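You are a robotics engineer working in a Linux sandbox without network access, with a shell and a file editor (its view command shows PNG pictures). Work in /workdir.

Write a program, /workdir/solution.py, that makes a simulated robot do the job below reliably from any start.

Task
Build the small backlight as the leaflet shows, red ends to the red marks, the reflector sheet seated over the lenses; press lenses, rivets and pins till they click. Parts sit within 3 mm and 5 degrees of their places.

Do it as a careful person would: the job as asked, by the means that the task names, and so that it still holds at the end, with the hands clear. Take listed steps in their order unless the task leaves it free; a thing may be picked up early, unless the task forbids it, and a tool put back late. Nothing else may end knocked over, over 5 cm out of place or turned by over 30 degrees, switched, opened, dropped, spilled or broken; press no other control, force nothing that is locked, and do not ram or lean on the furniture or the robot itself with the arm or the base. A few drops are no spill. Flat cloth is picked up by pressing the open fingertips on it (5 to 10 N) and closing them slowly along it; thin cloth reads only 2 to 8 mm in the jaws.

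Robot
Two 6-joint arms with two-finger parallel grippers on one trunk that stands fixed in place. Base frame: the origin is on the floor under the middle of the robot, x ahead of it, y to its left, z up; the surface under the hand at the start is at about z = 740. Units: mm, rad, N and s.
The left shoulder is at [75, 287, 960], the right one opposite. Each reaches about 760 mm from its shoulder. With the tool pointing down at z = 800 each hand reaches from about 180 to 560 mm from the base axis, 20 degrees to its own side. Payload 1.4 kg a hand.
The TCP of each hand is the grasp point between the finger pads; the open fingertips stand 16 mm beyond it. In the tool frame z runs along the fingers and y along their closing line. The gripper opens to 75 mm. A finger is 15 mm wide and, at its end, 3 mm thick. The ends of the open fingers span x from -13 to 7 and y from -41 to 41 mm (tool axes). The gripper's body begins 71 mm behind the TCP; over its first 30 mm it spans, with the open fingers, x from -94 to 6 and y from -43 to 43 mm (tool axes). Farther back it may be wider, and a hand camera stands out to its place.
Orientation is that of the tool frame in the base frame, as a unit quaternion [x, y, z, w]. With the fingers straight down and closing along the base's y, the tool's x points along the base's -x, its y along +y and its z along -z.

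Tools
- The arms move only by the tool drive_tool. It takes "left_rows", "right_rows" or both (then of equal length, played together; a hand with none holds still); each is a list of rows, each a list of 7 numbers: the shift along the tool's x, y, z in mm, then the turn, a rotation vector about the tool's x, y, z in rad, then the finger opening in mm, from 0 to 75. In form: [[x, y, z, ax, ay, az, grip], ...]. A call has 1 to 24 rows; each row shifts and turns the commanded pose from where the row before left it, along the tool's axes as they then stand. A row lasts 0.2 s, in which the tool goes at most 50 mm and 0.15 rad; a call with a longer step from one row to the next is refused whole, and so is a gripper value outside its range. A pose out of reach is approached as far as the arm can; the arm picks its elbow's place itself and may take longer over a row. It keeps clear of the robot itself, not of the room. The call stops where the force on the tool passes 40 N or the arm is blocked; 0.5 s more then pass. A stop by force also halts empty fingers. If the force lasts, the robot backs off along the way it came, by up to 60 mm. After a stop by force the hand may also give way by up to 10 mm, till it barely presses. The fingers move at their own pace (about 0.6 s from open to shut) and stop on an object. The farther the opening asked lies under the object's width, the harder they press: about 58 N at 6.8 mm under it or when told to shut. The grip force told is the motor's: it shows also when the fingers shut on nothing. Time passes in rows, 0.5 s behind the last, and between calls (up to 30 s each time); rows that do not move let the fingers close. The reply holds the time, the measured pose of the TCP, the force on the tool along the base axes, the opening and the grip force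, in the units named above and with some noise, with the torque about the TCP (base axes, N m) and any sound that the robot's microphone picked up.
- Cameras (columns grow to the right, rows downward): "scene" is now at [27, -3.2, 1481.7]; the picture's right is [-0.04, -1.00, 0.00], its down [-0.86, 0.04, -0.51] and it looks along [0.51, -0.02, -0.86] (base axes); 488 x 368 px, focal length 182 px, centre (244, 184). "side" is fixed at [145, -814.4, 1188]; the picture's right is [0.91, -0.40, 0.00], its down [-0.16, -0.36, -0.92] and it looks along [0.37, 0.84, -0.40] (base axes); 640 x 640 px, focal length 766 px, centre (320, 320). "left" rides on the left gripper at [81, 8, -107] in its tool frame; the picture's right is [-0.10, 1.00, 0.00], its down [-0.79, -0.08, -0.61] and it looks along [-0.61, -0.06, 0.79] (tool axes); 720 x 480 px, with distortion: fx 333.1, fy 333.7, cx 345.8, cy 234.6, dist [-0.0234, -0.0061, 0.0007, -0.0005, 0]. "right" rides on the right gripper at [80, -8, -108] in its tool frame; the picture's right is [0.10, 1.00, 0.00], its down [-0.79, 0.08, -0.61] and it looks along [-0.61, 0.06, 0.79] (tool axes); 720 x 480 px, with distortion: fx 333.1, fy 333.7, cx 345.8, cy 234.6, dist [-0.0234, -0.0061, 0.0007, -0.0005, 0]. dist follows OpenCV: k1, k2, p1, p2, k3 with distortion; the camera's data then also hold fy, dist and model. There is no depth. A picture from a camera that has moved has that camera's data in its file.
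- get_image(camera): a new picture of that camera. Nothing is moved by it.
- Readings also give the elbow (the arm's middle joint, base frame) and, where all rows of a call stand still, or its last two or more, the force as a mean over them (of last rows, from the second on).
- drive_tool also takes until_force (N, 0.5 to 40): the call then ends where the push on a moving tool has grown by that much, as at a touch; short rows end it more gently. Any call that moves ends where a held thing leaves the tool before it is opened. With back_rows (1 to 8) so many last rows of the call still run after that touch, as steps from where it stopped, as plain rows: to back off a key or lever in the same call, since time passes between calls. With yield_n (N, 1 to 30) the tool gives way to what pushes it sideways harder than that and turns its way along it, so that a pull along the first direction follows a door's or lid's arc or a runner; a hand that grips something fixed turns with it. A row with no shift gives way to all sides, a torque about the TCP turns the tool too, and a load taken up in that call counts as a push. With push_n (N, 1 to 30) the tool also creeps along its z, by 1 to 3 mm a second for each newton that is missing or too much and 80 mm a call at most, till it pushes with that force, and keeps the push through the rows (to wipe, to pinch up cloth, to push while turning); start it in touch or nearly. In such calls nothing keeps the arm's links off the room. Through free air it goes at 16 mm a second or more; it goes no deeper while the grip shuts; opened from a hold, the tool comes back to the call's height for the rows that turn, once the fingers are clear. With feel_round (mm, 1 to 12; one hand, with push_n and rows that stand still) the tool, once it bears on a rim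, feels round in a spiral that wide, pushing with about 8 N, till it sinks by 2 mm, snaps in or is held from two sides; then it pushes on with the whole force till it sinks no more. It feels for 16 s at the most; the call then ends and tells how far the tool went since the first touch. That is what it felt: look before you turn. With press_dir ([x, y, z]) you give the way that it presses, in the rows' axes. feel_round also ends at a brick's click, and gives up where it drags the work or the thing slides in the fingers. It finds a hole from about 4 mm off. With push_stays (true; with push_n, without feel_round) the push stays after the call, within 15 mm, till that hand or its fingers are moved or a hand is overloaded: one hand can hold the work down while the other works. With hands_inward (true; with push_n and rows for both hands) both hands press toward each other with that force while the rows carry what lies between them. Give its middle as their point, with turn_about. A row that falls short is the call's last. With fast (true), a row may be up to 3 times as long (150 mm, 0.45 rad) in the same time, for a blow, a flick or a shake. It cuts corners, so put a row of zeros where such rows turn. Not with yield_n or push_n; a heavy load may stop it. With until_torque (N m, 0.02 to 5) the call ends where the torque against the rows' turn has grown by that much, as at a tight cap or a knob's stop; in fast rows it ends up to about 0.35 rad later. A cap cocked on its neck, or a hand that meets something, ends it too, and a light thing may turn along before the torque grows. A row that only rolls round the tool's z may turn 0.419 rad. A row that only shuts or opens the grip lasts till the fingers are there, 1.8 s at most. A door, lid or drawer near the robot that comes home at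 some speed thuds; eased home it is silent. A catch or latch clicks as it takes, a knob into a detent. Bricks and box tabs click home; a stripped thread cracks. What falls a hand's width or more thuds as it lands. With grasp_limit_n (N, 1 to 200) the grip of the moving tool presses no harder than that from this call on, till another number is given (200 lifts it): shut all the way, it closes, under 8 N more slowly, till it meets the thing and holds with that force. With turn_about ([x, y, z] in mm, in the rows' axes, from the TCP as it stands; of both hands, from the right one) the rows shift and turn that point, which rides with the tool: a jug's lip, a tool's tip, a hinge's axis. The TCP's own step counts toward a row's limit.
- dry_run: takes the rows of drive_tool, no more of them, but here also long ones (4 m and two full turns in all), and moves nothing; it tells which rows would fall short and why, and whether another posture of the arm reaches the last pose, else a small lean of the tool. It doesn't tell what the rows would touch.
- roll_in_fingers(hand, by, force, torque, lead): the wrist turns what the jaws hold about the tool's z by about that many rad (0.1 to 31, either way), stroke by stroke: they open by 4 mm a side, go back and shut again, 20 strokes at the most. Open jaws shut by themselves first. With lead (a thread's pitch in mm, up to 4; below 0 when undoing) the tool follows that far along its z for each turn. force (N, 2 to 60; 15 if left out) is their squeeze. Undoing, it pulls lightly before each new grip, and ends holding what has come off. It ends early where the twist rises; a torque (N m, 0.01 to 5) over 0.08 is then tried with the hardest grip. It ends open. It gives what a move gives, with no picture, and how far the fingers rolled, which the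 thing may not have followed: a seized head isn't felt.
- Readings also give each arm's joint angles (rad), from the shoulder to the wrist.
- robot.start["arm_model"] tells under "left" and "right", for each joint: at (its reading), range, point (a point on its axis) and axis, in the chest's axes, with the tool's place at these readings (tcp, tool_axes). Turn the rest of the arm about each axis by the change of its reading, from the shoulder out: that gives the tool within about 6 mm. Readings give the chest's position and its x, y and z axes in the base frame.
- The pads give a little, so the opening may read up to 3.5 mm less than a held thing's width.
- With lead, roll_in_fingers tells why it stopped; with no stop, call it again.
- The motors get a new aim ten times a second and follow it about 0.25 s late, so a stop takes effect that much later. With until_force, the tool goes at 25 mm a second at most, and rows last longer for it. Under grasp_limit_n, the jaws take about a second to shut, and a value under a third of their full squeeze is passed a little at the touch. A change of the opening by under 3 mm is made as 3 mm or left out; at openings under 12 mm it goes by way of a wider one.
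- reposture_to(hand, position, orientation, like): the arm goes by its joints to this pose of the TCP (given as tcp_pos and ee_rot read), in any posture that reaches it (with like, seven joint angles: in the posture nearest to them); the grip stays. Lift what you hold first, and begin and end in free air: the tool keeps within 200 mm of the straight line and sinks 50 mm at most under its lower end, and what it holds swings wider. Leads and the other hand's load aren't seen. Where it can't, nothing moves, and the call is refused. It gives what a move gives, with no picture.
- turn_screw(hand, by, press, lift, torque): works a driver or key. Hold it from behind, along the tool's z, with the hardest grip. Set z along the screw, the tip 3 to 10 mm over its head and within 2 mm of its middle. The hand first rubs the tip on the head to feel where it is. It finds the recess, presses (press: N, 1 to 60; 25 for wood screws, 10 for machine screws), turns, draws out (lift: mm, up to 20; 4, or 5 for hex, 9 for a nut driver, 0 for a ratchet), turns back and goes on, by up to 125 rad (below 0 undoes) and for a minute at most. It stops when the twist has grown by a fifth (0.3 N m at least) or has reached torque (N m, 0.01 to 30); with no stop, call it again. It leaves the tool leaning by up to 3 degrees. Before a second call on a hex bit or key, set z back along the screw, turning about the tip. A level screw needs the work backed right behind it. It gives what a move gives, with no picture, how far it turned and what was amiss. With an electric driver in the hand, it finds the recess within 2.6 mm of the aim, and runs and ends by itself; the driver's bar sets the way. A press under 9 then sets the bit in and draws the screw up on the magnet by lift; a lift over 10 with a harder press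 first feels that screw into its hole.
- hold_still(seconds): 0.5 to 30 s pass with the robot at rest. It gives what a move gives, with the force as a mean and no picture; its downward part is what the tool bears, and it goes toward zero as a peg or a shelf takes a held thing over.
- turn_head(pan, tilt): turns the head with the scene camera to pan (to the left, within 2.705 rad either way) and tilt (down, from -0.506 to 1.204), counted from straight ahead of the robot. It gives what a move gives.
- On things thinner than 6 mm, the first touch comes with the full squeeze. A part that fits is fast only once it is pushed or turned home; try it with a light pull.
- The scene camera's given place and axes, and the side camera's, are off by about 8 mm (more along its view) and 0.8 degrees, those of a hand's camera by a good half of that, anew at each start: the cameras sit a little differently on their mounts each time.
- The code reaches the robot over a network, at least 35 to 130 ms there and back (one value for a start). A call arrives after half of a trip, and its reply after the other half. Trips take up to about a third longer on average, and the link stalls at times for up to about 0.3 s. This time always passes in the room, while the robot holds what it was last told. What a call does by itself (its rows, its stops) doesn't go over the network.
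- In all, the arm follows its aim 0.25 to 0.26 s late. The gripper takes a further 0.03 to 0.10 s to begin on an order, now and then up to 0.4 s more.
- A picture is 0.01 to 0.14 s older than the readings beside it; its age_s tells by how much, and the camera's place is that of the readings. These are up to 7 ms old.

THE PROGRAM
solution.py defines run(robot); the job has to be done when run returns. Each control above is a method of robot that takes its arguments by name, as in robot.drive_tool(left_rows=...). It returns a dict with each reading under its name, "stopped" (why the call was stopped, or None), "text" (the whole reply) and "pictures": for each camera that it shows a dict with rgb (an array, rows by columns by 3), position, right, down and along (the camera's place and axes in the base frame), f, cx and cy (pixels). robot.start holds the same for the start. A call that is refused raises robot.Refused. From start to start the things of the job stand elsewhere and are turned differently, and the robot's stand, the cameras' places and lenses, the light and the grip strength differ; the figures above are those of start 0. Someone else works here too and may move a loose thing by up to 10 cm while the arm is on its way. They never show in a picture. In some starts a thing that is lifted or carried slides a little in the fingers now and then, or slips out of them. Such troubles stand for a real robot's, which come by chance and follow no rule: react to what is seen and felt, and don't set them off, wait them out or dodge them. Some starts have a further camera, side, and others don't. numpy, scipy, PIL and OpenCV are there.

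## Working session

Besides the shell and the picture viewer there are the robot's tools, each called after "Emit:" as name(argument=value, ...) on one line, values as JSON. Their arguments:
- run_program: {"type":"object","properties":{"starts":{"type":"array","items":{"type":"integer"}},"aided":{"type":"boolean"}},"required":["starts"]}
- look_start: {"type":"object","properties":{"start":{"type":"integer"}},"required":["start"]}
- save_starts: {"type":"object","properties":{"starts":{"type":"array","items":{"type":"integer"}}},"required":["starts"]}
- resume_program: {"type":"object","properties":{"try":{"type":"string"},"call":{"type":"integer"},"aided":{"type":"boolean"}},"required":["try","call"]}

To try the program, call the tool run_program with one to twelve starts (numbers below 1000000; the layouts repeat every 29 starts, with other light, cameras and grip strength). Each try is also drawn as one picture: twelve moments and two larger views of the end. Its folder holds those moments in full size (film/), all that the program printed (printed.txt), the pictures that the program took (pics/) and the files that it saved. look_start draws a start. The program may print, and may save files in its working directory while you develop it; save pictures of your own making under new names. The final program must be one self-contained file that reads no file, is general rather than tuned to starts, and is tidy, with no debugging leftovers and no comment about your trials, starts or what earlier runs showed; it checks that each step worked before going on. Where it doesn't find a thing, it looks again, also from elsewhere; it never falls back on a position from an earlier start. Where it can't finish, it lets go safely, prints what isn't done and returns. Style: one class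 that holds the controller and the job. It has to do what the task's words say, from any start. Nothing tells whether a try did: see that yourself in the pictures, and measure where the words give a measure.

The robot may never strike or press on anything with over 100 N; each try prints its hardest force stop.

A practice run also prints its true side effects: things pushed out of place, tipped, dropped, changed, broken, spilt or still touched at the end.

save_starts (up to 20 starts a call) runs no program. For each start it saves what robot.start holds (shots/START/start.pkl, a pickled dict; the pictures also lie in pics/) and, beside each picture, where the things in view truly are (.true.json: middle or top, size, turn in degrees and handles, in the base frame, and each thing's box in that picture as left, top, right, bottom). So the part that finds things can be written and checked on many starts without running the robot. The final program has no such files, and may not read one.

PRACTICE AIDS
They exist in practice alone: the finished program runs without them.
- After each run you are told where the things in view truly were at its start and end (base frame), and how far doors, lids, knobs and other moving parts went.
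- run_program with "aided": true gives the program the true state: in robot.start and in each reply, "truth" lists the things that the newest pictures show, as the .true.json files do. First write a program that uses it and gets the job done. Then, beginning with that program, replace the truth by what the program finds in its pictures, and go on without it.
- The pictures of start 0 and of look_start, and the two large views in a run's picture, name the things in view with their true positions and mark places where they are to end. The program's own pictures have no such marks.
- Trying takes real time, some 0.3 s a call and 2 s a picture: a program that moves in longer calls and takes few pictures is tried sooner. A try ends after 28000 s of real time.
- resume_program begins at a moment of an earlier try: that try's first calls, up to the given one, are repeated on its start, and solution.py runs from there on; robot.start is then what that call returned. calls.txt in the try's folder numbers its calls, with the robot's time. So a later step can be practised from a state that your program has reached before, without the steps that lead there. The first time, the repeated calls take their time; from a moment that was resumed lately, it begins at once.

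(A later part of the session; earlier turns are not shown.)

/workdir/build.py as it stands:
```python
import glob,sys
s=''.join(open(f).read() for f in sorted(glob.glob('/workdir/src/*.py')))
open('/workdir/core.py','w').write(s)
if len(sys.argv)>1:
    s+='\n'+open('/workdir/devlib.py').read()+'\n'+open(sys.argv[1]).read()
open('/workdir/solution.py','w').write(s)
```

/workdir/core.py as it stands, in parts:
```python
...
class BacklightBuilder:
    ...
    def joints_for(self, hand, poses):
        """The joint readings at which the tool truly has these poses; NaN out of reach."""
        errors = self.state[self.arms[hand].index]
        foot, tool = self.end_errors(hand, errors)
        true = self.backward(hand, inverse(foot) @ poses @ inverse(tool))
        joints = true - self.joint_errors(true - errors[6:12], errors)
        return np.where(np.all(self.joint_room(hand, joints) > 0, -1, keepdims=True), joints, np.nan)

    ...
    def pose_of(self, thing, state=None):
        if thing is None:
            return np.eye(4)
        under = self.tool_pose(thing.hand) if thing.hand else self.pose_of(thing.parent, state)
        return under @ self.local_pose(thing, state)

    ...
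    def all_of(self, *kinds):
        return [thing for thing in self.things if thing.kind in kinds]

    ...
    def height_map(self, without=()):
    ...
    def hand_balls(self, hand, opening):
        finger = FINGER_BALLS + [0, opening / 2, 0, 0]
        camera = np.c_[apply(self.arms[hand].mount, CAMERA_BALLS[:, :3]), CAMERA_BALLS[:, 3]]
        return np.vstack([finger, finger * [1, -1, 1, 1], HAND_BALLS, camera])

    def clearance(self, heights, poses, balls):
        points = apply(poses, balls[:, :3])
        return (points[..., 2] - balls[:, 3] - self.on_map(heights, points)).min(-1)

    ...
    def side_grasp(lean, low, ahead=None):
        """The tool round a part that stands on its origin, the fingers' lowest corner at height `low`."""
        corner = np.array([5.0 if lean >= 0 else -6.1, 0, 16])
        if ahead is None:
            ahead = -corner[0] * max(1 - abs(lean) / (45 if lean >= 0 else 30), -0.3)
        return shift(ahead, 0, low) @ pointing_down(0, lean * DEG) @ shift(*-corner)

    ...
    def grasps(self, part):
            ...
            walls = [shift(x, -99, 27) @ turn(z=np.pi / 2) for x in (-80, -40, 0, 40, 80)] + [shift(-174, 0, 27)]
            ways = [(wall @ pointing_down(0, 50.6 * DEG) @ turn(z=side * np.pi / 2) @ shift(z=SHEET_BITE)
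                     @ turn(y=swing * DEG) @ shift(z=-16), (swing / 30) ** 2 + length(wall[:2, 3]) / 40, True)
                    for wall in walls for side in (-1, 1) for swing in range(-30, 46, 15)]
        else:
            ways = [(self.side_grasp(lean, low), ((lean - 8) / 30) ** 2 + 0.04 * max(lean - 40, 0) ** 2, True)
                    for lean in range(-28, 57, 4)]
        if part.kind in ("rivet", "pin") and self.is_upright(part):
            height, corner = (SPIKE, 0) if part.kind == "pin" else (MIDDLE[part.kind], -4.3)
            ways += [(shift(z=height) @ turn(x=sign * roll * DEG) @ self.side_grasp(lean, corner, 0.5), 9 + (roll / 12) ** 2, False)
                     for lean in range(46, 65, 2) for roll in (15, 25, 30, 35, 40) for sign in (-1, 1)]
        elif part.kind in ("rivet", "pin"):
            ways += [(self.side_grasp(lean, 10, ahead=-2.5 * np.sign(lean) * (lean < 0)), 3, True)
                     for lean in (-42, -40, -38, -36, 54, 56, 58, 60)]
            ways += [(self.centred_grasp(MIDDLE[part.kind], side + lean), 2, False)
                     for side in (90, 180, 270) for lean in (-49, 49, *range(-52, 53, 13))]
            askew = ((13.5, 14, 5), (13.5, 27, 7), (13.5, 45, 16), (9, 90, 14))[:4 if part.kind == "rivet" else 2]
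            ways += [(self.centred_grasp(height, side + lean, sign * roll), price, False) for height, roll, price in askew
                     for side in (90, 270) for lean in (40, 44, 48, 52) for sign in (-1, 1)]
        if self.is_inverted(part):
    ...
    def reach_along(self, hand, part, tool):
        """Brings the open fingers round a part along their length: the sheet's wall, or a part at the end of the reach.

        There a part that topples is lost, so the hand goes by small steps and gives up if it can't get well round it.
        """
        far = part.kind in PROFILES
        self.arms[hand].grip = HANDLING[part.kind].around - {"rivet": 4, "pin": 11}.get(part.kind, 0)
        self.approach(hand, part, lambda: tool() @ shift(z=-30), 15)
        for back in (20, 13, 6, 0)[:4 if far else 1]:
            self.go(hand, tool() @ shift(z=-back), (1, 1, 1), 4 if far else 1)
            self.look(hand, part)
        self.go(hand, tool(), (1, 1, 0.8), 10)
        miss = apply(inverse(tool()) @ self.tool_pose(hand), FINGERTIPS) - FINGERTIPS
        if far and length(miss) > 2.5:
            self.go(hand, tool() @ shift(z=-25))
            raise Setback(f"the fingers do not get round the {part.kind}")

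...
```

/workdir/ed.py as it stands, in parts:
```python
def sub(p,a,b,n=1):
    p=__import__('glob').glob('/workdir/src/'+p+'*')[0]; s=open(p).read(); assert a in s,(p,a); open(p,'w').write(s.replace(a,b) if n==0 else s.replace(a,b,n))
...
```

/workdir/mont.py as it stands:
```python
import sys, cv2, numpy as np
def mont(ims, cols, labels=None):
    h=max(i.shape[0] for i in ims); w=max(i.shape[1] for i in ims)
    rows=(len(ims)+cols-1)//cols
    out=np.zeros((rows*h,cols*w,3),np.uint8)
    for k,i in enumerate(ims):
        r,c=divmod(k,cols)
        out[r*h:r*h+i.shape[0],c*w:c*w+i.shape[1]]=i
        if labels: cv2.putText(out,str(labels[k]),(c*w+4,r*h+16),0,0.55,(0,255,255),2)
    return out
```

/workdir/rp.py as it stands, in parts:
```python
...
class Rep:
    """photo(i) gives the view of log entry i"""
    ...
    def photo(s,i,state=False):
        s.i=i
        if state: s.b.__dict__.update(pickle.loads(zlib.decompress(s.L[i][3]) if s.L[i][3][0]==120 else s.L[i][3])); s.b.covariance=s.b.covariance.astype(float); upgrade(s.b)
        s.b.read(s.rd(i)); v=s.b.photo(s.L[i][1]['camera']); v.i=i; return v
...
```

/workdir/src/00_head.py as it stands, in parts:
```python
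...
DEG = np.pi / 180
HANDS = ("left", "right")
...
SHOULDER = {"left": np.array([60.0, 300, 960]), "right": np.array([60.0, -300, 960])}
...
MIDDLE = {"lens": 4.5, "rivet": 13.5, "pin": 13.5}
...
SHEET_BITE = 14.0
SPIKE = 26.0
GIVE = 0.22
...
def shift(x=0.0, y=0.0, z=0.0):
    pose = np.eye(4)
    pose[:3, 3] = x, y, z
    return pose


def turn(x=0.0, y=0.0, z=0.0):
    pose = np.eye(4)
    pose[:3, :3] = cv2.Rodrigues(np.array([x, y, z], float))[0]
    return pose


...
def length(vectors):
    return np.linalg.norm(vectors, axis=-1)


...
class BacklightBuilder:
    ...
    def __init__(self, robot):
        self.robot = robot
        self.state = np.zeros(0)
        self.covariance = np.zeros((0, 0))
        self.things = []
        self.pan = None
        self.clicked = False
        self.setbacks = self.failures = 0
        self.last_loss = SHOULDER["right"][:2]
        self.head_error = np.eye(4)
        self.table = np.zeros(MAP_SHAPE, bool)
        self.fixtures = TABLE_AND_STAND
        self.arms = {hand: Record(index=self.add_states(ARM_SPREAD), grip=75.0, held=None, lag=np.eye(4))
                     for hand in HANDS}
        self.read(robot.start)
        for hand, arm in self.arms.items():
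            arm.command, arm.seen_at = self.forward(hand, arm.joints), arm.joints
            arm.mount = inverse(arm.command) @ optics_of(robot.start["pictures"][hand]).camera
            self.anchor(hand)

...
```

```bash
cd /workdir && cat src/40_motion* tmp/t_res.py tmp/t_far.py tmp/t_full.py; cat shs.sh sm.sh dv.sh; ls runs 2>/dev/null | tail -5; ls
```

```text
    # ---------------------------------------------------------------- motion

    def drive(self, hand, poses, still=2, pace=48, **options):
        """Sends the commanded pose along `poses`, by at most `pace` mm a row."""
        arm = self.arms[hand]
        path = [arm.command]
        for pose in poses:
            start, step = path[-1], inverse(path[-1]) @ pose
            settling = np.nan_to_num(np.ptp(self.elbow_error(hand, self.backward(hand, np.array([start, pose])))))
            count = int(max(length(step[:3, 3]) / pace, length(turn_of(step)) / 0.147, settling / ELBOW_SETTLING)) + 1
            path += [start @ part_of(step, k / count) for k in range(1, count + 1)]
        path += [path[-1]] * still
        for first in range(0, len(path) - 1, 24):
            part = path[first:first + 25]
            steps = [inverse(a) @ b for a, b in zip(part, part[1:])]
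            rows = [[float(v) for v in (*step[:3, 3], *turn_of(step), arm.grip)] for step in steps]
            self.read(self.robot.drive_tool(**{hand + "_rows": rows}, **options))
            arm.command = part[-1]
            sounds = str(self.reading.get("heard"))
            if "snap" in sounds or "pop" in sounds:
                self.clicked = sounds.rfind("snap") > sounds.rfind("pop")
            if self.reading["stopped"] or "out of reach" in self.reading["text"]:
                arm.command, arm.lag = self.forward(hand, arm.joints), np.eye(4)
            if self.has_lost() and not arm.held and len(poses) < 2:
                return self.drive(hand, poses, still, pace)
            if self.has_lost() or (self.reading["stopped"] and poses):
                raise Setback(self.reading["stopped"])

    def has_lost(self):
        return "left the tool" in str(self.reading["stopped"])

    def note_landing(self, hand):
        """The arm lands a little off its command. Most of that recurs in the next move, a little of it for good."""
        arm = self.arms[hand]
        miss = inverse(arm.command) @ self.forward(hand, arm.joints)
        arm.command, arm.lag = arm.command @ part_of(miss, 0.05), part_of(miss, 0.65)

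    def set_grip(self, hand, opening, force=None):
        self.arms[hand].grip = float(opening)
        self.drive(hand, [], still=1, **({"grasp_limit_n": force} if force else {}))

    def sweep(self, hand, start, end):
        """Postures from one to another, a row apart; a large load is carried at half the speed."""
        held = self.arms[hand].held
        probe = [self.forward(hand, q) for q in np.linspace(start, end, 7)]
        rows = max(max(length(b[:3, 3] - a[:3, 3]) / 45, length(turn_of(inverse(a) @ b)) / 0.14)
                   for a, b in zip(probe, probe[1:]))
        return list(np.linspace(start, end, int(rows * (12 if held and held.kind in MARKS else 6)) + 2)[1:])

    def evade(self, hand, joints, heights):
        """This posture, or the nearest higher or more folded one in which hand and load clear these heights."""
        arm = self.arms[hand]
        balls, pose = self.hand_balls(hand, arm.grip), self.tool_pose(hand, joints)
        if arm.held:
            load = apply(self.local_pose(arm.held), self.body(arm.held.kind))
            balls = np.vstack([balls, np.pad(load, ((0, 0), (0, 1)))])
        if self.clearance(heights, pose, balls) > 0:
            return joints
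        about = shift(*pose[:3, 3]) @ turn(z=joints[0])
        poses = about @ [shift(-back, 0, up) @ turn(y=-lean * DEG) for up, back, lean in EVASIONS] @ inverse(about) @ pose
        postures = self.joints_for(hand, poses)
        costs = EVASIONS @ [1, 1.5, 4] - 50 * np.minimum(self.clearance(heights, poses, balls), 0) + 0 * postures[:, 0]
        return joints if np.isnan(costs).all() else postures[np.nanargmin(costs)]

    def travel(self, hand, joints):
        """Goes to a posture, over the low things and round the tall ones."""
        heights = self.height_map() + 8
        start, end = self.arms[hand].joints, self.evade(hand, joints, ndimage.maximum_filter(heights, 9))
        heights = np.maximum(ndimage.maximum_filter(heights, 31), TABLE + CRUISE)
        way = [self.evade(hand, q, heights) for q in [start] + self.sweep(hand, start, end)[:-1]]
        self.drive(hand, [self.forward(hand, q) for q in way + [end] if q is not start])
        self.note_landing(hand)

    def posture_for(self, hand, pose):
        """The joint readings for a pose; at the very end of its reach the arm may stay 2 mm short."""
        inward = (SHOULDER[hand] - pose[:3, 3])[:2]
        for short in range(3):
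            joints = self.joints_for(hand, shift(*short * inward / length(inward)) @ pose)
            if not np.isnan(joints).any():
                return joints
        raise Setback(f"out of the {hand} arm's reach")

    def move(self, hand, pose, still=2, push=0):
        """Commands the tool straight to a pose nearby, and the joints so far beyond it as to press down with `push`."""
        joints = self.posture_for(hand, pose)
        levers = slopes(lambda q: apply(self.tool_pose(hand, q), FINGERTIPS), joints)[1][2]
        command = self.forward(hand, joints - push * levers / JOINT_STIFFNESS) @ inverse(self.arms[hand].lag)
        self.drive(hand, [command], still, 14)

    def go(self, hand, pose, tolerance=(0.5, 0.5, 0.5), tries=1):
        """Moves through free air, and again as long as the fingertips land too far from their place."""
        for attempt in range(tries):
            miss = apply(self.tool_pose(hand), FINGERTIPS) - apply(pose, FINGERTIPS)
            if length(miss / tolerance) < 0.85 + 0.15 * attempt:
                break
            self.move(hand, pose)
            self.note_landing(hand)

    def lifted(self, hand, tool, most, least=0):
        """A tool pose raised as far as the arm allows; open fingers keep to their plane, to clear what is between them."""
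        closing = tool[:3, 1] * (self.arms[hand].grip > 20)
        way = (UP - closing * closing[2]) / max(1 - closing[2] ** 2, 0.5)
        poses = np.array([shift(*height * way) for height in np.linspace(most, least, 8)]) @ tool
        return poses[np.argmin(np.isnan(self.joints_for(hand, poses)[:, 0]))]

    def rise(self, hand, by):
        """Lifts a hand straight up or, at the end of the arm's range, from the shoulder."""
        pose = self.lifted(hand, self.tool_pose(hand), by, by / 3)
        if np.isnan(self.joints_for(hand, pose)).any():
            joints = self.arms[hand].joints + by / 450 * np.array([0, -1, 0, 1, 0, 0])
            self.drive(hand, [self.forward(hand, np.clip(joints, JOINT_LOW + 0.02, JOINT_HIGH - 0.02))], pace=14)
        else:
            self.go(hand, pose)

    def hover(self, hand, tool, above):
        """Travels to above a tool pose, high enough for the camera to look down on the spot."""
        camera = (tool @ self.arms[hand].mount)[2, 3] - apply(tool, FINGERTIPS)[2]
        height = max(above, min(95 - camera, 65 * length(tool[:2, 1]) ** 2))
        self.make_room_for(hand)
        self.travel(hand, self.posture_for(hand, self.lifted(hand, tool, height, above)))

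    def take_posture(self, hand, outward, reach, height, lean):
        """Goes to a pose that is given from the shoulder, with angles in degrees."""
        heading = outward * DEG * np.sign(SHOULDER[hand][1])
        place = SHOULDER[hand][:2] + reach * np.array([np.cos(heading), np.sin(heading)])
        joints = self.backward(hand, shift(*place, height) @ pointing_down(heading, lean * DEG))
        if np.abs(joints - self.arms[hand].joints).max() > 0.1:
            self.travel(hand, joints)

    def make_room_for(self, hand):
        for other in HANDS:
            if other != hand:
                self.take_posture(other, *PARKED)

    def aim_at(self, point, distance, hands=HANDS, twist=0, lean=0):
        """Brings a hand's camera to where it sees a point past fingers and rims; tells which hand."""
        walls = ndimage.maximum_filter(self.height_map(without=self.all_of(*PROFILES)), 7)
        heights, offers = np.maximum(ndimage.maximum_filter(walls, 9) + 15, TABLE + CRUISE), []
        foot = np.r_[point[:2], self.on_map(walls, point) + 6]
        ways = np.array(list(itertools.product(range(-105, 106, 15), range(-20, 51, 5), (16, 26), (0, 40, 80))))
        for hand in hands:
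            arm = self.arms[hand]
            heading = np.arctan2(*(point - SHOULDER[hand])[1::-1])
            tools = np.array([shift(*point) @ pointing_down(heading + a * DEG, b * DEG)
                              @ shift(*-apply(arm.mount @ turn(x=above * DEG), (distance + farther) * UP))
                              for a, b, above, farther in ways])
            sights = (tools @ arm.mount)[:, None, :3, 3] - foot
            rays = foot + sights / length(sights)[..., None] * np.arange(2, 90, 3)[:, None]
            hidden = np.maximum(self.on_map(walls, rays) - rays[..., 2], 0).max(1)
            costs = (self.efforts(hand, tools, arm.grip, heights) + 2 * hidden
                     + length((ways - [twist, lean, 16, 0]) / [25, 12, 10, 30]) ** 2)
            offers.append((costs.min(), hand, tools[costs.argmin()]))
        cost, hand, tool = min(offers)
        if np.isinf(cost):
            if distance > 400:
                raise Setback("no hand can look there")
            return self.aim_at(point, distance + 100, hands, twist, lean)
        self.make_room_for(hand)
        self.travel(hand, self.joints_for(hand, tool))
        return hand


def run(robot):
    r=Spy(robot); trace(r,NAMES)
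    try:
        t=robot.start['time_s']; run_,i=min((('036_start236',498,834),('036_start257',602,1059),('036_start245',556,959),('032_start173',596,848)),key=lambda c:abs(c[2]-t))[:2]
        b=restore(r,run_,i)
        for h in HANDS: b.arms[h].grip=b.arms[h].width
        far=lambda t:min(length((b.pose_of(t)[:3,3]-SHOULDER[h])[:2]) for h in HANDS)
        for n in range(4):
          parts=[p for p in b.all_of('rivet','pin') if not p.seat and (far(p)>690 or p.hand)]
          if not parts: break
          part=min(parts,key=lambda p:(not p.hand,p.kind=='pin'))
          seat=b.free_seats(part.kind)[0]
          try:
            if not part.hand: b.pick(b.next_carry(part,seat))
            b.deliver(b.next_carry(part,seat)); print(part.kind,'relayed, upright:',b.inspect(part))
          except Setback as e:
            print(e); b.look('right'); b.withdraw(); b.setbacks+=1; b.failures+=1
    except Exception: r.say(traceback.format_exc()); print(traceback.format_exc())
    r.save()

def run(robot):
    r=Spy(robot); trace(r,NAMES)
    try:
        b=BacklightBuilder(r); b.survey()
        far=lambda t:min(length((b.pose_of(t)[:3,3]-SHOULDER[h])[:2]) for h in HANDS)+400*(not b.is_upright(t))*(b.setbacks>0)
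        for n in range(6):
          parts=[p for p in b.all_of('rivet','pin') if not p.seat and (far(p)>640 or p.hand)]
          if not parts: break
          part=min(parts,key=lambda p:far(p)-1000*bool(p.hand))
          seat=b.free_seats(part.kind)[0]
          try:
            for _ in range(6):
                if not part.hand: b.pick(b.next_carry(part,seat))
                b.deliver(b.next_carry(part,seat))
                if part.seat: break
          except Setback as e:
            print(e); b.withdraw(); b.setbacks+=1
    except KeyboardInterrupt: print('dev stop')
    except Exception: r.say(traceback.format_exc()); print(traceback.format_exc())
    r.save()
_run=run
def run(robot):
    global MOST_FAILURES
    MOST_FAILURES=4
    r=Spy(robot); trace(r,NAMES)
    f=BacklightBuilder.fit_one
    def fit_one(b,kind):
        try: f(b,kind)
        except Setback as e:
            if 'to be found' in str(e): raise KeyboardInterrupt
            raise
    BacklightBuilder.fit_one=fit_one
    try: _run(r)
    except KeyboardInterrupt: print('dev stop')
    except Exception: r.say(traceback.format_exc()); print(traceback.format_exc())
    r.save()
#!/bin/bash
# small montage of finger crops
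python3 sh.py "$@" -c 230,130,470,290 && python3 -c "
import cv2,numpy as np
a=cv2.imread('tmp/m.png'); t=[a[y:y+480,x:x+720] for y in range(0,a.shape[0],480) for x in range(0,a.shape[1],720)]
while len(t)%3: t.append(t[0]*0)
cv2.imwrite('tmp/m.png',cv2.resize(np.vstack([np.hstack(t[k:k+3]) for k in range(0,len(t),3)]),None,fx=.6,fy=.6,interpolation=cv2.INTER_AREA))"
#!/bin/bash
# sm.sh RUN [pattern]: key events
grep -a "${2:-pick\|deliver\|load\|grip (0\|EXC\|HEARD\|STOP\|let_go\|+ pin\|search\|real}" runs/$1/dev.txt | tr -s ' ' | cut -c1-${3:-120}
#!/bin/bash
# dv.sh run [from to]: condensed log
if [ -n "$2" ]; then awk -v a=$2 -v b=$3 '{n=substr($1,2)+0} n>=a&&n<=b' runs/$1/dev.txt | sed 's/  */ /g' | cut -c1-${4:-170}; else
grep -E "EXC|HEARD [^s]|STOPPED|Trace|Error|real| \+ [rp]i|forget|give_up" runs/$1/dev.txt | sed 's/  */ /g' | cut -c1-170; fi
036_start255
036_start257
037_start245
038_start245
039_start236
__pycache__
an.py
att.py
ba.py
build.py
core.py
devlib.py
dv.sh
ed.py
exc.sh
fake.py
held.py
jumps.py
kin.py
miss.py
mont.py
perr.py
pics
ps.py
rp.py
runs
sh.py
shots
shs.sh
sm.sh
solution.py
src
src_013
src_015
src_020
src_022
src_025
src_027
src_034
src_036
start0
tmp
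tr.py
xlib.py
```

```bash
cd /workdir && ./dv.sh 038_start245 0 200 150 | grep -a "look\|grip\|pick\|EXC\|deliver" | tail -32; echo; ./dv.sh 039_start236 0 200 150 | grep -a "look\|grip\|pick\|EXC\|deliver" | tail -32; cat sh.py
```

```text
[1 961s] pick right pin#27[ 779. -280.9 740. ]y-1t0 cost28.3 lean63 -> [399. -13. 740.]
[3 967s] look right ('pin', True) pin#28:67/0.30/d1.8 pin#27:87/0.31/d0.6
[5 969s] look right ('pin', True) pin#28:76/0.34/d0.7 pin#27:72/0.37/d0.1
[7 971s] look right ('pin', True) pin#28:70/0.47/d0.4 pin#27:74/0.38/d0.5
[9 973s] look right ('pin', True) pin#28:66/0.49/d0.4 pin#27:74/0.34/d0.8
[11 976s] look right ('pin', True) pin#28:74/0.47/d0.5 pin#27:66/0.36/d0.9
[14 980s] grip (0, 7) 2.3 [ 782.2 -277.6 769.1]
[16 982s] look right pin#28:71/0.24/d2.1
[16 982s] deliver right pin#27[ 783.8 -290.8 778.1]y-1t29 cost16.2 lean61 -> [399. -13. 740.]
[18 989s] look right 
[22 995s] grip (23,) 23.2 [401. -13.4 771.4]
[25 1000s] look right ('pin', True) sheet#10:5/0.17/d1.2 pin#28:63/0.22/d1.6 pin#27:66/0.18/d2.6
[25 1000s] pick right pin#28[ 765.6 -120.9 739.5]y2t0 cost34.0 lean64 -> [329. -9. 740.]
[27 1006s] look right ('pin', True) pin#28:85/0.34/d0.6
[32 1012s] look right ('pin', True) pin#28:75/0.32/d1.6
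[35 1015s] look right ('pin', True) pin#28:78/0.35/d1.0
[38 1018s] look right ('pin', True) pin#28:76/0.34/d0.7
[40 1020s] look right ('pin', True) pin#28:70/0.37/d0.7
[41 1022s] grip (0, 7) 0.3 [ 766.8 -125.5 767.7]
[42 1023s] grip (26,) 26.4 [ 766.9 -125. 767.4]
[42 1023s] EXC RuntimeError('the pin did not come into the jaws')
[43 1023s] look right 

[1 836s] pick right rivet#22[ 766.4 -123.8 740. ]y-2t0 cost30.9 lean63 -> [359. 195. 740.]
[3 841s] look right ('rivet', True) pin#28:59/0.32/d0.6 pin#29:68/0.41/d1.2 rivet#22:74/0.41/d0.1
[7 846s] look right ('rivet', True) rivet#22:72/0.35/d2.0
[10 849s] look right ('rivet', True) rivet#22:63/0.41/d0.1
[13 852s] look right ('rivet', True) rivet#22:72/0.48/d1.9
[18 857s] look right ('rivet', True) rivet#22:75/0.51/d0.7
[22 863s] grip (0, 7) 14.3 [ 769.7 -121.2 754. ]
[24 864s] look right pin#28:67/0.24/d0.8
[24 864s] deliver right rivet#22[ 765. -123.7 775.4]y-0t11 cost15.9 lean66 -> [359. 195. 740.]
[26 872s] look right 
[30 878s] grip (23,) 23.3 [357.8 198.9 754.1]
[35 892s] look left ('rivet', True) pan#9:8/0.15/d0.9 sheet#10:6/0.38/d0.2 pin#25:66/0.31/d0.4 rivet#22:68/0.12/d1.6
[35 892s] pick right pin#27[ 785.3 -324.7 740. ]y2t0 cost23.4 lean61 -> [363. 291. 740.]
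[38 902s] look right ('pin', True) pin#27:50/0.37/d1.2
[40 904s] look right ('pin', True) pin#27:74/0.20/d1.3
[43 907s] look right ('pin', True) pin#27:74/0.37/d1.6
[45 908s] look right ('pin', True) pin#27:69/0.33/d1.6
[48 911s] look right ('pin', True) pin#27:74/0.35/d1.3
[50 914s] grip (0, 7) 0.0 [ 787.6 -322.4 769. ]
[51 915s] grip (26,) 26.0 [ 787.5 -322.5 769.2]
[51 915s] EXC RuntimeError('the pin did not come into the jaws')
[52 915s] look right 
"""python3 sh.py run i j k ... [-c x0,y0,x1,y1] : montage of logged pictures with model overlay (state before the picture)"""
import sys; from rp import *
a=sys.argv[1:]; crop=None; raw='-r' in a
if raw: a.remove('-r')
if '-c' in a: k=a.index('-c'); crop=list(map(int,a[k+1].split(','))); del a[k:k+2]
R=Rep(a[0]); ims=[]
for i in map(int,a[1:]):
    if R.L[i][1]['camera'] not in HANDS:
        ims.append(cv2.resize(list(dec(R.L[i][2])['pictures'].values())[0]['rgb'],(720,480),interpolation=cv2.INTER_CUBIC)); continue
    v=R.photo(i,True); b=R.b; im=v.rgb.astype('u1'); x0,y0,x1,y1=crop or (0,0,720,480); s=min(720/(x1-x0),480/(y1-y0))
    im=cv2.resize(im[y0:y1,x0:x1],None,fx=s,fy=s,interpolation=cv2.INTER_CUBIC)
    for t in b.things*(not raw):
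        P=b.pose_of(t)
        if apply(inverse(v.camera),P[:3,3])[2]<20: continue
        pts=MARKS[t.kind][:,:3] if t.kind in MARKS else b.outline(v,t.kind,P)[0][::3]
        for p in b.project(v,apply(P,pts)): cv2.circle(im,tuple((((p-[x0,y0]+.5)*s-.5)*16).astype(int)),20 if t.kind in MARKS else 10,(255,0,0) if t.kind!='strip' else (0,0,255),-1,cv2.LINE_AA,4)
    cv2.putText(im,str(i),(5,20),0,.7,(255,255,0),2); ims.append(im)
while len(ims)%2 and len(ims)>1: ims.append(ims[0]*0)
save('m',np.vstack([np.hstack(ims[k:k+2]) for k in range(0,len(ims),2)]))
```

```bash
cd /workdir && ./shs.sh 038_start245 11 16 38 40 43 && cp tmp/m.png tmp/m1.png && ./shs.sh 039_start236 45 48 52 && python3 -c "
import cv2,numpy as np
a=cv2.imread('tmp/m1.png');b=cv2.imread('tmp/m.png');cv2.imwrite('tmp/m.png',np.vstack([a,b[:288]]))"
```

```text
(no output)
```

View /workdir/tmp/m.png

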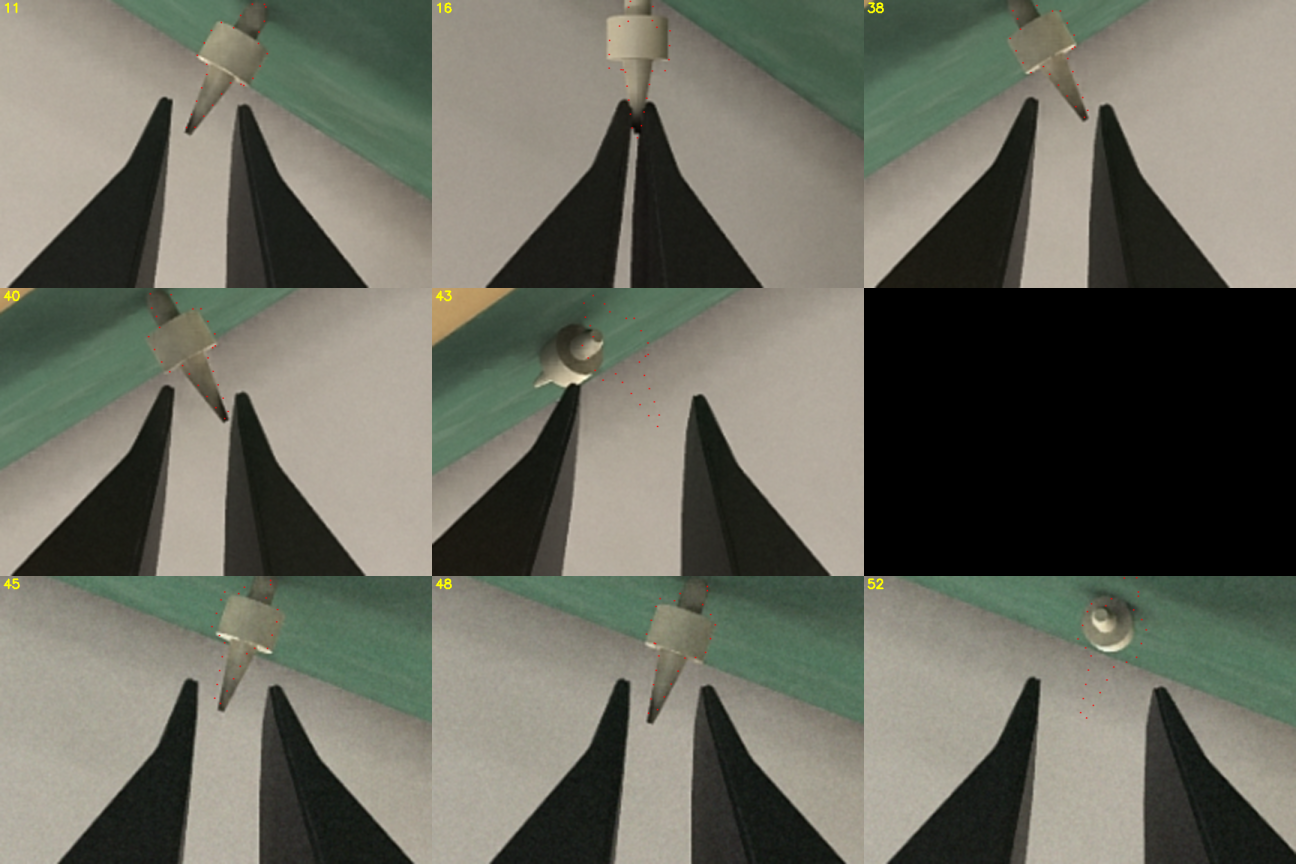

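```bash
cd /workdir && cat tmp/a41.py && cat rp.py | head -60
```

```text
from rp import *
CASES=[('036_start236',498,(766,-124)),('036_start257',602,(772,-184)),('036_start245',556,(766,-122))]
for run,i,xy in CASES:
    R=Rep(run); b=R.b; R.photo(i,True); h='right'
    print(run,'shift',b.state[b.arms[h].index[3:6]],[(p.kind,b.pose_of(p)[:2,3].round()) for p in b.all_of('rivet','pin') if b.pose_of(p)[0,3]>700])
    p=min(b.all_of('rivet','pin'),key=lambda p:length(b.pose_of(p)[:2,3]-xy)); P=b.pose_of(p); H=b.height_map(without=[p]); balls=b.hand_balls(h,23)
    out=(P[:2,3]-SHOULDER[h][:2]); hd=np.arctan2(*out[::-1]); out/=length(out)
    for height in (13.5,24)[:1+(p.kind=='pin')]:
      o=[]
      for roll in (-90,-70,-60,-50,-40,-30,-20,0,20,30,40,50,60,70,90):
        W=[(l,a) for l in range(46,80) for a in range(-40,41,5)]
        T=np.array([shift(*P[:3,3])@turn(z=hd+a*DEG)@b.centred_grasp(height,l,roll) for l,a in W]); ok=b.clearance(H,T,balls[(balls[:,3]>=2)&(balls[:,2]<-15)])>2
        m=np.full(len(T),-99)
        for d in range(-40,40): m[ok&~np.isnan(b.joints_for(h,shift(*d*out)@T)[:,0])]=d
        o.append(f'{roll}:{m.max()}{W[m.argmax()]}'.replace(' ',''))
      print(height,*o)
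"""offline replay helpers"""
import zlib, pickle, numpy as np, cv2, importlib, subprocess, sys, glob
subprocess.run('cat /workdir/src/*.py > /workdir/core.py',shell=True)
from core import *
from mont import mont
exec(open('/workdir/devlib.py').read())
np.set_printoptions(precision=2,suppress=True,linewidth=200)
def save(name,im): cv2.imwrite('/workdir/tmp/'+name+'.png',np.clip(im,0,255).astype('u1')[...,::-1] if im.ndim==3 else np.clip(im,0,255).astype('u1'))
def dec(o):
    o=dict(o); o['pictures']={c:{**p,'rgb':cv2.imdecode(p['rgb'],1) if p['rgb'].ndim<3 else p['rgb']} for c,p in o.get('pictures',{}).items()}; return o
class Rep:
    """photo(i) gives the view of log entry i"""
    def __init__(s,run):
        s.L=load_log(glob.glob(f'/workdir/runs/{run}')[0].split('/')[-1]); s.start=s.L[0][2]
        if len(s.start.get('pictures',{}))<3: s.start=pickle.load(open('/workdir/shots/0/start.pkl','rb'))
        s.b=BacklightBuilder(s)
        s.pics=[i for i,e in enumerate(s.L) if e[0]=='get_image' and e[1]['camera'] in HANDS]
    def get_image(s,camera): return dec(s.L[s.i][2])
    def rd(s,i):
        while 'left_tcp_pos' not in s.L[i][2]: i-=1
        return s.L[i][2]
    def photo(s,i,state=False):
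        s.i=i
        if state: s.b.__dict__.update(pickle.loads(zlib.decompress(s.L[i][3]) if s.L[i][3][0]==120 else s.L[i][3])); s.b.covariance=s.b.covariance.astype(float); upgrade(s.b)
        s.b.read(s.rd(i)); v=s.b.photo(s.L[i][1]['camera']); v.i=i; return v
def truth_of(R):
    T={}
    for e in R.L:
        for t in e[2].get('truth') or []:
            k=(*t['centre'],t['yaw'])
            if k not in T.setdefault(t['name'].split()[-1],[]): T[t['name'].split()[-1]].append(k)
    return T
def tru(R,i,k):
    return [(t["centre"],t["yaw"],t["tilt"],t["foot_top_z"]) for t in R.L[i][2].get("truth",[]) if k in t["name"]]
def seed(R,spread=15):
    b=R.b; T=truth_of(R); o=Record()
    x,y,z,a=T['pan'][0]; o.pan=b.add_thing('pan',shift(x,y,TABLE)@turn(z=a*DEG),spread*ON_THE_LEVEL)
    x,y,z,a=T['sheet'][0]; o.sheet=b.add_thing('sheet',shift(x,y,TABLE)@turn(z=a*DEG),spread*ON_THE_LEVEL)
    x,y,z,a=max(T['strip'],key=lambda t:t[1]); o.board=b.add_thing('board',shift(x,y,TABLE)@turn(z=a*DEG)@shift(y=-82),spread*ON_THE_LEVEL)
    o.strips=[b.add_thing('strip',shift(*p),ON_THE_LEVEL,o.board) for p in STRIP_RESTS]
    return o,T
def commands(R):
    b=R.b; c={}; out=[]; b.read(R.start)
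    for h in HANDS: c[h]=b.forward(h,b.arms[h].joints)
    q0={h:b.arms[h].joints for h in HANDS}
    for i,e in enumerate(R.L):
        if e[0]!='drive_tool': continue
        b.read(e[2])
        for h in HANDS:
            if h+'_rows' not in e[1]: continue
            c0=b.backward(h,c[h])
            for r in e[1][h+'_rows']: c[h]=c[h]@shift(*r[:3])@turn(*r[3:6])
            q=b.arms[h].joints; out.append(Record(i=i,h=h,q=q,q0=q0[h],c=b.backward(h,c[h]),c0=c0,n=len(e[1][h+'_rows']),rd=e[2])); q0[h]=q
            if e[2]['stopped']: c[h]=b.forward(h,q)
    return out
def spy_absorb(b):
    rec=[]
    def absorb(view,thing,points,pixels,*a):
        l=BacklightBuilder.absorb(b,view,thing,points,pixels,*a); rec.append((thing,np.array(points),np.array(pixels),l)); return l
    b.absorb=absorb; return rec
```

```bash
cd /workdir && cat src/10_kin* src/20_filter*
```

```text
    # ------------------------------------------------------------ kinematics

    @staticmethod
    def forward(hand, joints):
        pose = shift(*SHOULDER[hand])
        for axis, angle, link in zip(JOINT_AXES, joints, LINKS):
            pose[:3, :3] = pose[:3, :3] @ cv2.Rodrigues(axis * angle)[0]
            pose[:3, 3] += pose[:3, :3] @ link
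        pose[:3, [0, 2]] *= -1
        return pose

    @staticmethod
    def backward(hand, poses):
        """The joint angles for one or many tool poses; NaN where the arm is too short."""
        across, closing, along, tcp = np.moveaxis(poses[..., :3, :], -1, 0)
        x, y, z = np.moveaxis(tcp + LINKS[5, 2] * along + LINKS[5, 0] * across - SHOULDER[hand], -1, 0)
        swing = np.arctan2(y, x)

        def aside(axis):
            return axis[..., 1] * np.cos(swing) - axis[..., 0] * np.sin(swing)

        pitch = np.arctan2(-along[..., 0] * np.cos(swing) - along[..., 1] * np.sin(swing), -along[..., 2])
        out = np.hypot(x, y) - LINKS[0, 0] - LINKS[3, 2] * np.sin(pitch)
        up = z - LINKS[3, 2] * np.cos(pitch)
        upper, fore = length(LINKS[1:3])
        cosine = (out ** 2 + up ** 2 - upper ** 2 - fore ** 2) / (2 * upper * fore)
        bend = np.arccos(np.where(np.abs(cosine) <= 1, cosine, np.nan))
        shoulder = np.arctan2(out, up) - np.arctan2(fore * np.sin(bend), upper + fore * cosine)
        elbow = bend - STRAIGHT
        return np.stack([swing, shoulder, elbow, pitch - shoulder - elbow, np.arcsin(np.clip(-aside(along), -1, 1)),
                         np.arctan2(aside(across), aside(closing))], -1)

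    @staticmethod
    def joint_errors(joints, errors):
        upper, fore, hand = np.moveaxis(np.cumsum(joints[..., 1:4], -1), -1, 0)
        sag = np.zeros(joints.shape)
        sag[..., 1:5] = errors[12:16] * np.stack([np.sin(upper), np.cos(fore), -np.sin(hand), -np.sin(joints[..., 4])], -1)
        sag[..., 1] += errors[28] * np.cos(fore)
        return errors[6:12] + sag + errors[PLAY]

    @staticmethod
    def end_errors(hand, errors):
        foot = shift(*(SHOULDER[hand] + errors[3:6])) @ turn(*errors[:3]) @ shift(*-SHOULDER[hand])
        return foot, shift(*errors[19:22]) @ turn(*errors[16:19])

    def tool_pose(self, hand, joints=None, errors=None):
        """Where the tool truly is at these joint readings, as far as known."""
        joints = self.arms[hand].joints if joints is None else joints
        errors = self.state[self.arms[hand].index] if errors is None else errors
        foot, tool = self.end_errors(hand, errors)
        return foot @ self.forward(hand, joints + self.joint_errors(joints, errors)) @ tool

    def joints_for(self, hand, poses):
        """The joint readings at which the tool truly has these poses; NaN out of reach."""
        errors = self.state[self.arms[hand].index]
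        foot, tool = self.end_errors(hand, errors)
        true = self.backward(hand, inverse(foot) @ poses @ inverse(tool))
        joints = true - self.joint_errors(true - errors[6:12], errors)
        return np.where(np.all(self.joint_room(hand, joints) > 0, -1, keepdims=True), joints, np.nan)

    def elbow_error(self, hand, joints):
        """The turn of the elbow that an arm's shift amounts to; it grows fast as the arm gets straight."""
        x, y = self.state[self.arms[hand].index[3:5]]
        bend = np.maximum(joints[..., 2], JOINT_LOW[2]) + STRAIGHT
        return (x * np.cos(joints[..., 0]) + y * np.sin(joints[..., 0])) / (LINKS[1, 2] * np.sin(bend / 2))

    def joint_room(self, hand, joints):
        """How far each joint is from the ends of its useful range."""
        room = np.minimum(joints - JOINT_LOW, JOINT_HIGH - joints)
        sound = 1 - np.abs(self.elbow_error(hand, joints)) / MOST_ELBOW_ERROR
        room[..., 2] = np.minimum(room[..., 2], sound * (joints[..., 2] + STRAIGHT))
        return room

    # ---------------------------------------------------------------- filter

    def add_states(self, spread):
        index = np.arange(len(spread)) + len(self.state)
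        self.state = np.pad(self.state, (0, len(spread)))
        self.covariance = np.pad(self.covariance, (0, len(spread)))
        self.covariance[index, index] = np.square(spread)
        return index

    def anchor(self, hand):
        """Starts an arm's errors off: they nearly cancel at the table in front of its shoulder."""
        index, place = self.arms[hand].index, SHOULDER[hand] + [240, 0, -180]
        joints = self.backward(hand, shift(*place) @ pointing_down(0))
        tcp, jacobian = slopes(lambda errors: self.tool_pose(hand, joints, errors)[:3, 3], ARM_USUAL)
        cross = ARM_SPREAD[:, None] ** 2 * jacobian.T
        gain = cross @ inverse(jacobian @ cross + 2.5 ** 2 * np.eye(3))
        self.state[index] = ARM_USUAL + gain @ (place - tcp)
        self.covariance[np.ix_(index, index)] -= gain @ cross.T

    def add_thing(self, kind, pose, spread, parent=None):
        thing = Record(kind=kind, index=self.add_states(ANY_WAY).tolist(), seat=None,
                       examined=False, badly_held=False, seen=False)
        self.put(thing, pose, spread, parent)
        self.things.append(thing)
        return thing

    def forget(self, thing):
        self.things = [other for other in self.things if other is not thing]

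    def put(self, thing, pose, spread, parent=None, hand=None):
        """Notes that a thing has about this pose, in the axes of what it rests on or of the hand that holds it.

        Its states are how far it is shifted and turned from there.
        """
        thing.parent, thing.hand, thing.rest = parent, hand, pose
        self.state[thing.index] = 0
        self.covariance[thing.index, :] = self.covariance[:, thing.index] = 0
        self.loosen(thing, spread)

    def loosen(self, thing, spread):
        """Makes a thing's pose less sure; turns count by how far they take its ends."""
        lever = 150 if thing.kind in MARKS else 20
        self.covariance[thing.index, thing.index] += np.r_[spread[:3], np.minimum(spread[3:] / lever, 0.25)] ** 2

    def local_pose(self, thing, state=None):
        offsets = (self.state if state is None else state)[thing.index]
        pivot = FINGERTIPS if thing.hand else thing.rest[:3, 3]
        return shift(*pivot + offsets[:3]) @ turn(*offsets[3:]) @ shift(*-pivot) @ thing.rest

    def pose_of(self, thing, state=None):
        if thing is None:
            return np.eye(4)
        under = self.tool_pose(thing.hand) if thing.hand else self.pose_of(thing.parent, state)
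        return under @ self.local_pose(thing, state)

    def chain(self, thing):
        """A thing and all that it rests on."""
        return [] if thing is None else [thing, *self.chain(thing.parent)]

    def all_of(self, *kinds):
        return [thing for thing in self.things if thing.kind in kinds]

    def turn_to(self, view):
        """Readies the filter for a picture: the joints come to rest elsewhere in their play after each move."""
        arm = self.arms[view.hand]
        moved = np.abs(view.joints - arm.seen_at).max()
        keep = 0.95 if moved < 4e-4 else 0.6 * np.exp(-moved / 0.1)
        index = arm.index[PLAY]
        self.state[index] *= keep
        self.covariance[index, :] *= keep
        self.covariance[:, index] *= keep
        self.covariance[index, index] += (1 - keep ** 2) * ARM_SPREAD[PLAY] ** 2
        self.covariance[arm.index, arm.index] += (0.004 * ARM_SPREAD) ** 2
        arm.seen_at = view.joints
        self.place_camera(view)

    def expectation(self, view, thing, points, at=None):
        """Pixels at which points of a thing should show, their Jacobian, and the states that it is over."""
        arm = self.arms[view.hand]
        index = np.concatenate([link.index for link in self.chain(thing) + [arm] * (not thing.hand)])
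        state = (self.state if at is None else at).copy()

        def pixels(values):
            state[index] = values
            if thing.hand:
                in_tool = self.local_pose(thing, state)
            else:
                in_tool = inverse(self.tool_pose(view.hand, view.joints, state[arm.index])) @ self.pose_of(thing, state)
            return self.project(view, apply(in_tool, points), arm.mount).ravel()

        return *slopes(pixels, state[index]), index

    def forecast(self, view, thing, points):
        """Pixels at which points of a thing should show, and their covariance."""
        expected, jacobian, index = self.expectation(view, thing, points)
        return expected, jacobian @ self.covariance[np.ix_(index, index)] @ jacobian.T

    def absorb(self, view, thing, points, pixels, noise, normals=None):
        """Iterated Kalman update with points of a thing that were seen at these pixels.

        Points of an outline count only along its normals, and its size tells nothing.
        """
        axes = np.tile(np.eye(2), (len(points), 1, 1)) if normals is None else normals[:, None]
        shared = 0 if normals is None else 3.0 ** 2
        state, weights, measure = self.state, np.ones(len(points)), block_diag(*axes)
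        for _ in range(3):
            expected, jacobian, index = self.expectation(view, thing, points, state)
            jacobian = measure @ jacobian
            gap = measure @ (np.ravel(pixels) - expected) + jacobian @ (state - self.state)[index]
            cross = self.covariance[:, index] @ jacobian.T
            scatter = np.diag(np.repeat(noise ** 2 / weights, axes.shape[1])) + shared
            gain = cross @ inverse(jacobian @ cross[index] + scatter)
            state = self.state + gain @ gap
            left = length((gap - jacobian @ (state - self.state)[index]).reshape(len(points), -1))
            weights = 1 / (1 + (left / (2 * noise)) ** 2)
        self.state = state
        self.covariance = self.covariance - gain @ cross.T
        self.covariance = (self.covariance + self.covariance.T) / 2
        self.place_camera(view)
        return left

    def place_camera(self, view):
        view.camera = self.tool_pose(view.hand, view.joints) @ self.arms[view.hand].mount

    @staticmethod
    def associate(expected, covariance, candidates):
        """Picks for as many marks as possible a candidate pixel, so that all agree with each other."""
        best, best_score = {}, 0.0
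        for first, options in enumerate(candidates):
            for pixel in options:
                mean, spread, chosen, score = expected.copy(), covariance.copy(), {}, 0.0
                offers = [(first, pixel)]
                while offers:
                    costs = []
                    for mark, offer in offers:
                        rows = slice(2 * mark, 2 * mark + 2)
                        gap = offer - mean[rows]
                        costs.append(gap @ np.linalg.solve(spread[rows, rows], gap))
                    if min(costs) > 14:
                        break
                    mark, offer = offers[int(np.argmin(costs))]
                    rows = slice(2 * mark, 2 * mark + 2)
                    gain = spread[:, rows] @ np.linalg.inv(spread[rows, rows])
                    mean = mean + gain @ (offer - mean[rows])
                    spread = spread - gain @ spread[rows, :]
                    if not chosen:
                        offers = [(m, o) for m, some in enumerate(candidates) for o in some]
                        costs = [min(costs)] * len(offers)
                    chosen[mark] = offer
                    score += 1 - min(costs) / 20
                    offers = [o for o, cost in zip(offers, costs) if o[0] != mark and cost < 40]
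                if score > best_score:
                    best, best_score = chosen, score
            if len(best) >= max(4, 0.8 * sum(len(some) > 0 for some in candidates)) and first > 3:
                break
        return best
```

```bash
cd /workdir/tmp && cat > a42.py <<'E'
from rp import *
CASES=[('036_start236',498,(766,-124)),('036_start236',498,(786,-325)),('036_start257',602,(772,-184)),('036_start245',556,(766,-122)),('036_start245',556,(779,-281)),('032_start173',596,(745,-7))]
for run,i,xy in CASES:
    R=Rep(run); b=R.b; R.photo(i,True)
    p=min(b.all_of('rivet','pin'),key=lambda p:length(b.pose_of(p)[:2,3]-xy)); P=b.pose_of(p); H=b.height_map(without=[p])
    for h in HANDS:
      balls=b.hand_balls(h,20)
      out=(P[:2,3]-SHOULDER[h][:2]); hd=np.arctan2(*out[::-1]); 
      if length(out)>770: continue
      print(run,h,p.kind,P[:2,3].round(),length(out).round(),'shift',b.state[b.arms[h].index[3:6]]); out/=length(out)
      for height in (13.5,22,25.5)[:1+2*(p.kind=='pin')]:
        o=[]
        for roll in (-50,-40,-30,-20,-10,0,10,20,30,40,50):
          W=[(l,a) for l in range(46,80) for a in range(-40,41,5)]
          T=np.array([shift(*P[:3,3])@turn(z=hd+a*DEG)@shift(z=height)@turn(x=roll*DEG)@b.side_grasp(l,-4.3*(height<15),0) for l,a in W]); ok=b.clearance(H,T,balls[(balls[:,3]>=2)&(balls[:,2]<-15)])>1
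          m=np.full(len(T),-99)
          for d in range(-40,40): m[ok&~np.isnan(b.joints_for(h,shift(*d*out)@T)[:,0])]=d
          o.append(f'{roll}:{m.max()}({W[m.argmax()][0]})')
        print('  ',height,*o)
E
PYTHONPATH=$PYTHONPATH:.:.. python3 a42.py
```

```text
036_start236 right rivet [ 766. -124.] 728.0 shift [ 3.31 -4.23 -1.4 ]
   13.5 -50:-99(46) -40:23(59) -30:4(53) -20:-8(53) -10:-16(53) 0:-22(52) 10:-23(51) 20:-21(49) 30:-8(47) 40:-99(46) 50:-99(46)
036_start236 right pin [ 786. -325.] 726.0 shift [ 3.31 -4.23 -1.4 ]
   13.5 -50:36(59) -40:28(59) -30:17(58) -20:6(57) -10:0(57) 0:-3(57) 10:-3(56) 20:-1(54) 30:5(52) 40:11(51) 50:13(46)
   22 -50:39(57) -40:38(65) -30:28(63) -20:19(62) -10:14(62) 0:9(61) 10:9(60) 20:13(59) 30:16(57) 40:21(51) 50:29(48)
   25.5 -50:39(57) -40:39(66) -30:32(65) -20:24(64) -10:17(63) 0:15(63) 10:14(62) 20:15(60) 30:19(58) 40:25(58) 50:32(50)
036_start257 right rivet [ 773. -184.] 722.0 shift [-11.34   2.44   2.62]
   13.5 -50:23(57) -40:15(58) -30:4(57) -20:-6(57) -10:-15(57) 0:-26(57) 10:-27(52) 20:-24(50) 30:-12(49) 40:0(47) 50:-99(46)
036_start245 right pin [ 766. -122.] 728.0 shift [-11.8   -0.22  -0.18]
   13.5 -50:-11(50) -40:-1(51) -30:-15(51) -20:-25(52) -10:-34(52) 0:-37(52) 10:-31(56) 20:-19(55) 30:-8(54) 40:2(53) 50:5(49)
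   22 -50:21(59) -40:13(62) -30:-1(57) -20:-11(57) -10:-18(57) 0:-21(57) 10:-21(56) 20:-7(60) 30:3(59) 40:12(58) 50:20(57)
   25.5 -50:23(61) -40:14(63) -30:1(58) -20:-8(58) -10:-15(58) 0:-18(58) 10:-16(62) 20:-5(61) 30:5(60) 40:14(60) 50:22(59)
036_start245 right pin [ 779. -281.] 719.0 shift [-11.8   -0.22  -0.18]
   13.5 -50:24(57) -40:15(57) -30:5(57) -20:-7(56) -10:-14(56) 0:-22(56) 10:-26(52) 20:-22(50) 30:-10(49) 40:1(47) 50:-99(46)
   22 -50:31(63) -40:24(62) -30:14(61) -20:6(61) -10:0(61) 0:-8(61) 10:-13(56) 20:-8(55) 30:2(54) 40:13(53) 50:23(51)
   25.5 -50:33(64) -40:27(64) -30:18(63) -20:9(62) -10:3(62) 0:-5(62) 10:-10(57) 20:-5(56) 30:4(55) 40:15(54) 50:25(53)Traceback (most recent call last):
  File "/workdir/tmp/a42.py", line 4, in <module>
    R=Rep(run); b=R.b; R.photo(i,True)
                       ~~~~~~~^^^^^^^^
  File "/workdir/rp.py", line 24, in photo
    if state: s.b.__dict__.update(pickle.loads(zlib.decompress(s.L[i][3]) if s.L[i][3][0]==120 else s.L[i][3])); s.b.covariance=s.b.covariance.astype(float); upgrade(s.b)
                                                                             ~~~~~~~~~^^^
TypeError: 'NoneType' object is not subscriptable
```

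```bash
cd /workdir && cat ed.py && cat > tmp/e1.py <<'E'
from ed import *
sub('45','''            height, corner = (SPIKE, 0) if part.kind == "pin" else (MIDDLE[part.kind], -4.3)
            ways += [(shift(z=height) @ turn(x=sign * roll * DEG) @ self.side_grasp(lean, corner, 0.5), 9 + (roll / 12) ** 2, False)
                     for lean in range(46, 65, 2) for roll in (15, 25, 30, 35, 40) for sign in (-1, 1)]
''','''            height, corner = (SPIKE, -3.3) if part.kind == "pin" else (MIDDLE[part.kind], -4.6)
            ways += [(shift(z=height) @ turn(x=sign * roll * DEG) @ self.side_grasp(lean, corner, 3.2), 9 + (roll / 12) ** 2, False)
                     for lean in range(46, 65, 2) for roll in (15, 22, 28, 33, 38, 43) for sign in (-1, 1)]
''')
sub('00','SPIKE = 26.0','SPIKE = 28.5')
sub('60','"pin": 11}','"pin": 12}')
sub('00','grip=75.0, held=None, lag=np.eye(4))','grip=75.0, held=None, least_width=0, lag=np.eye(4))')
E
PYTHONPATH=. python3 tmp/e1.py && python3 build.py tmp/t_res.py
```

```text
def sub(p,a,b,n=1):
    p=__import__('glob').glob('/workdir/src/'+p+'*')[0]; s=open(p).read(); assert a in s,(p,a); open(p,'w').write(s.replace(a,b) if n==0 else s.replace(a,b,n))
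def cut(p,a,b,new):
    p=__import__('glob').glob('/workdir/src/'+p+'*')[0]; s=open(p).read(); i=s.index(a); j=s.index(b,i) if b else len(s); open(p,'w').write(s[:i]+new+s[j:])
```

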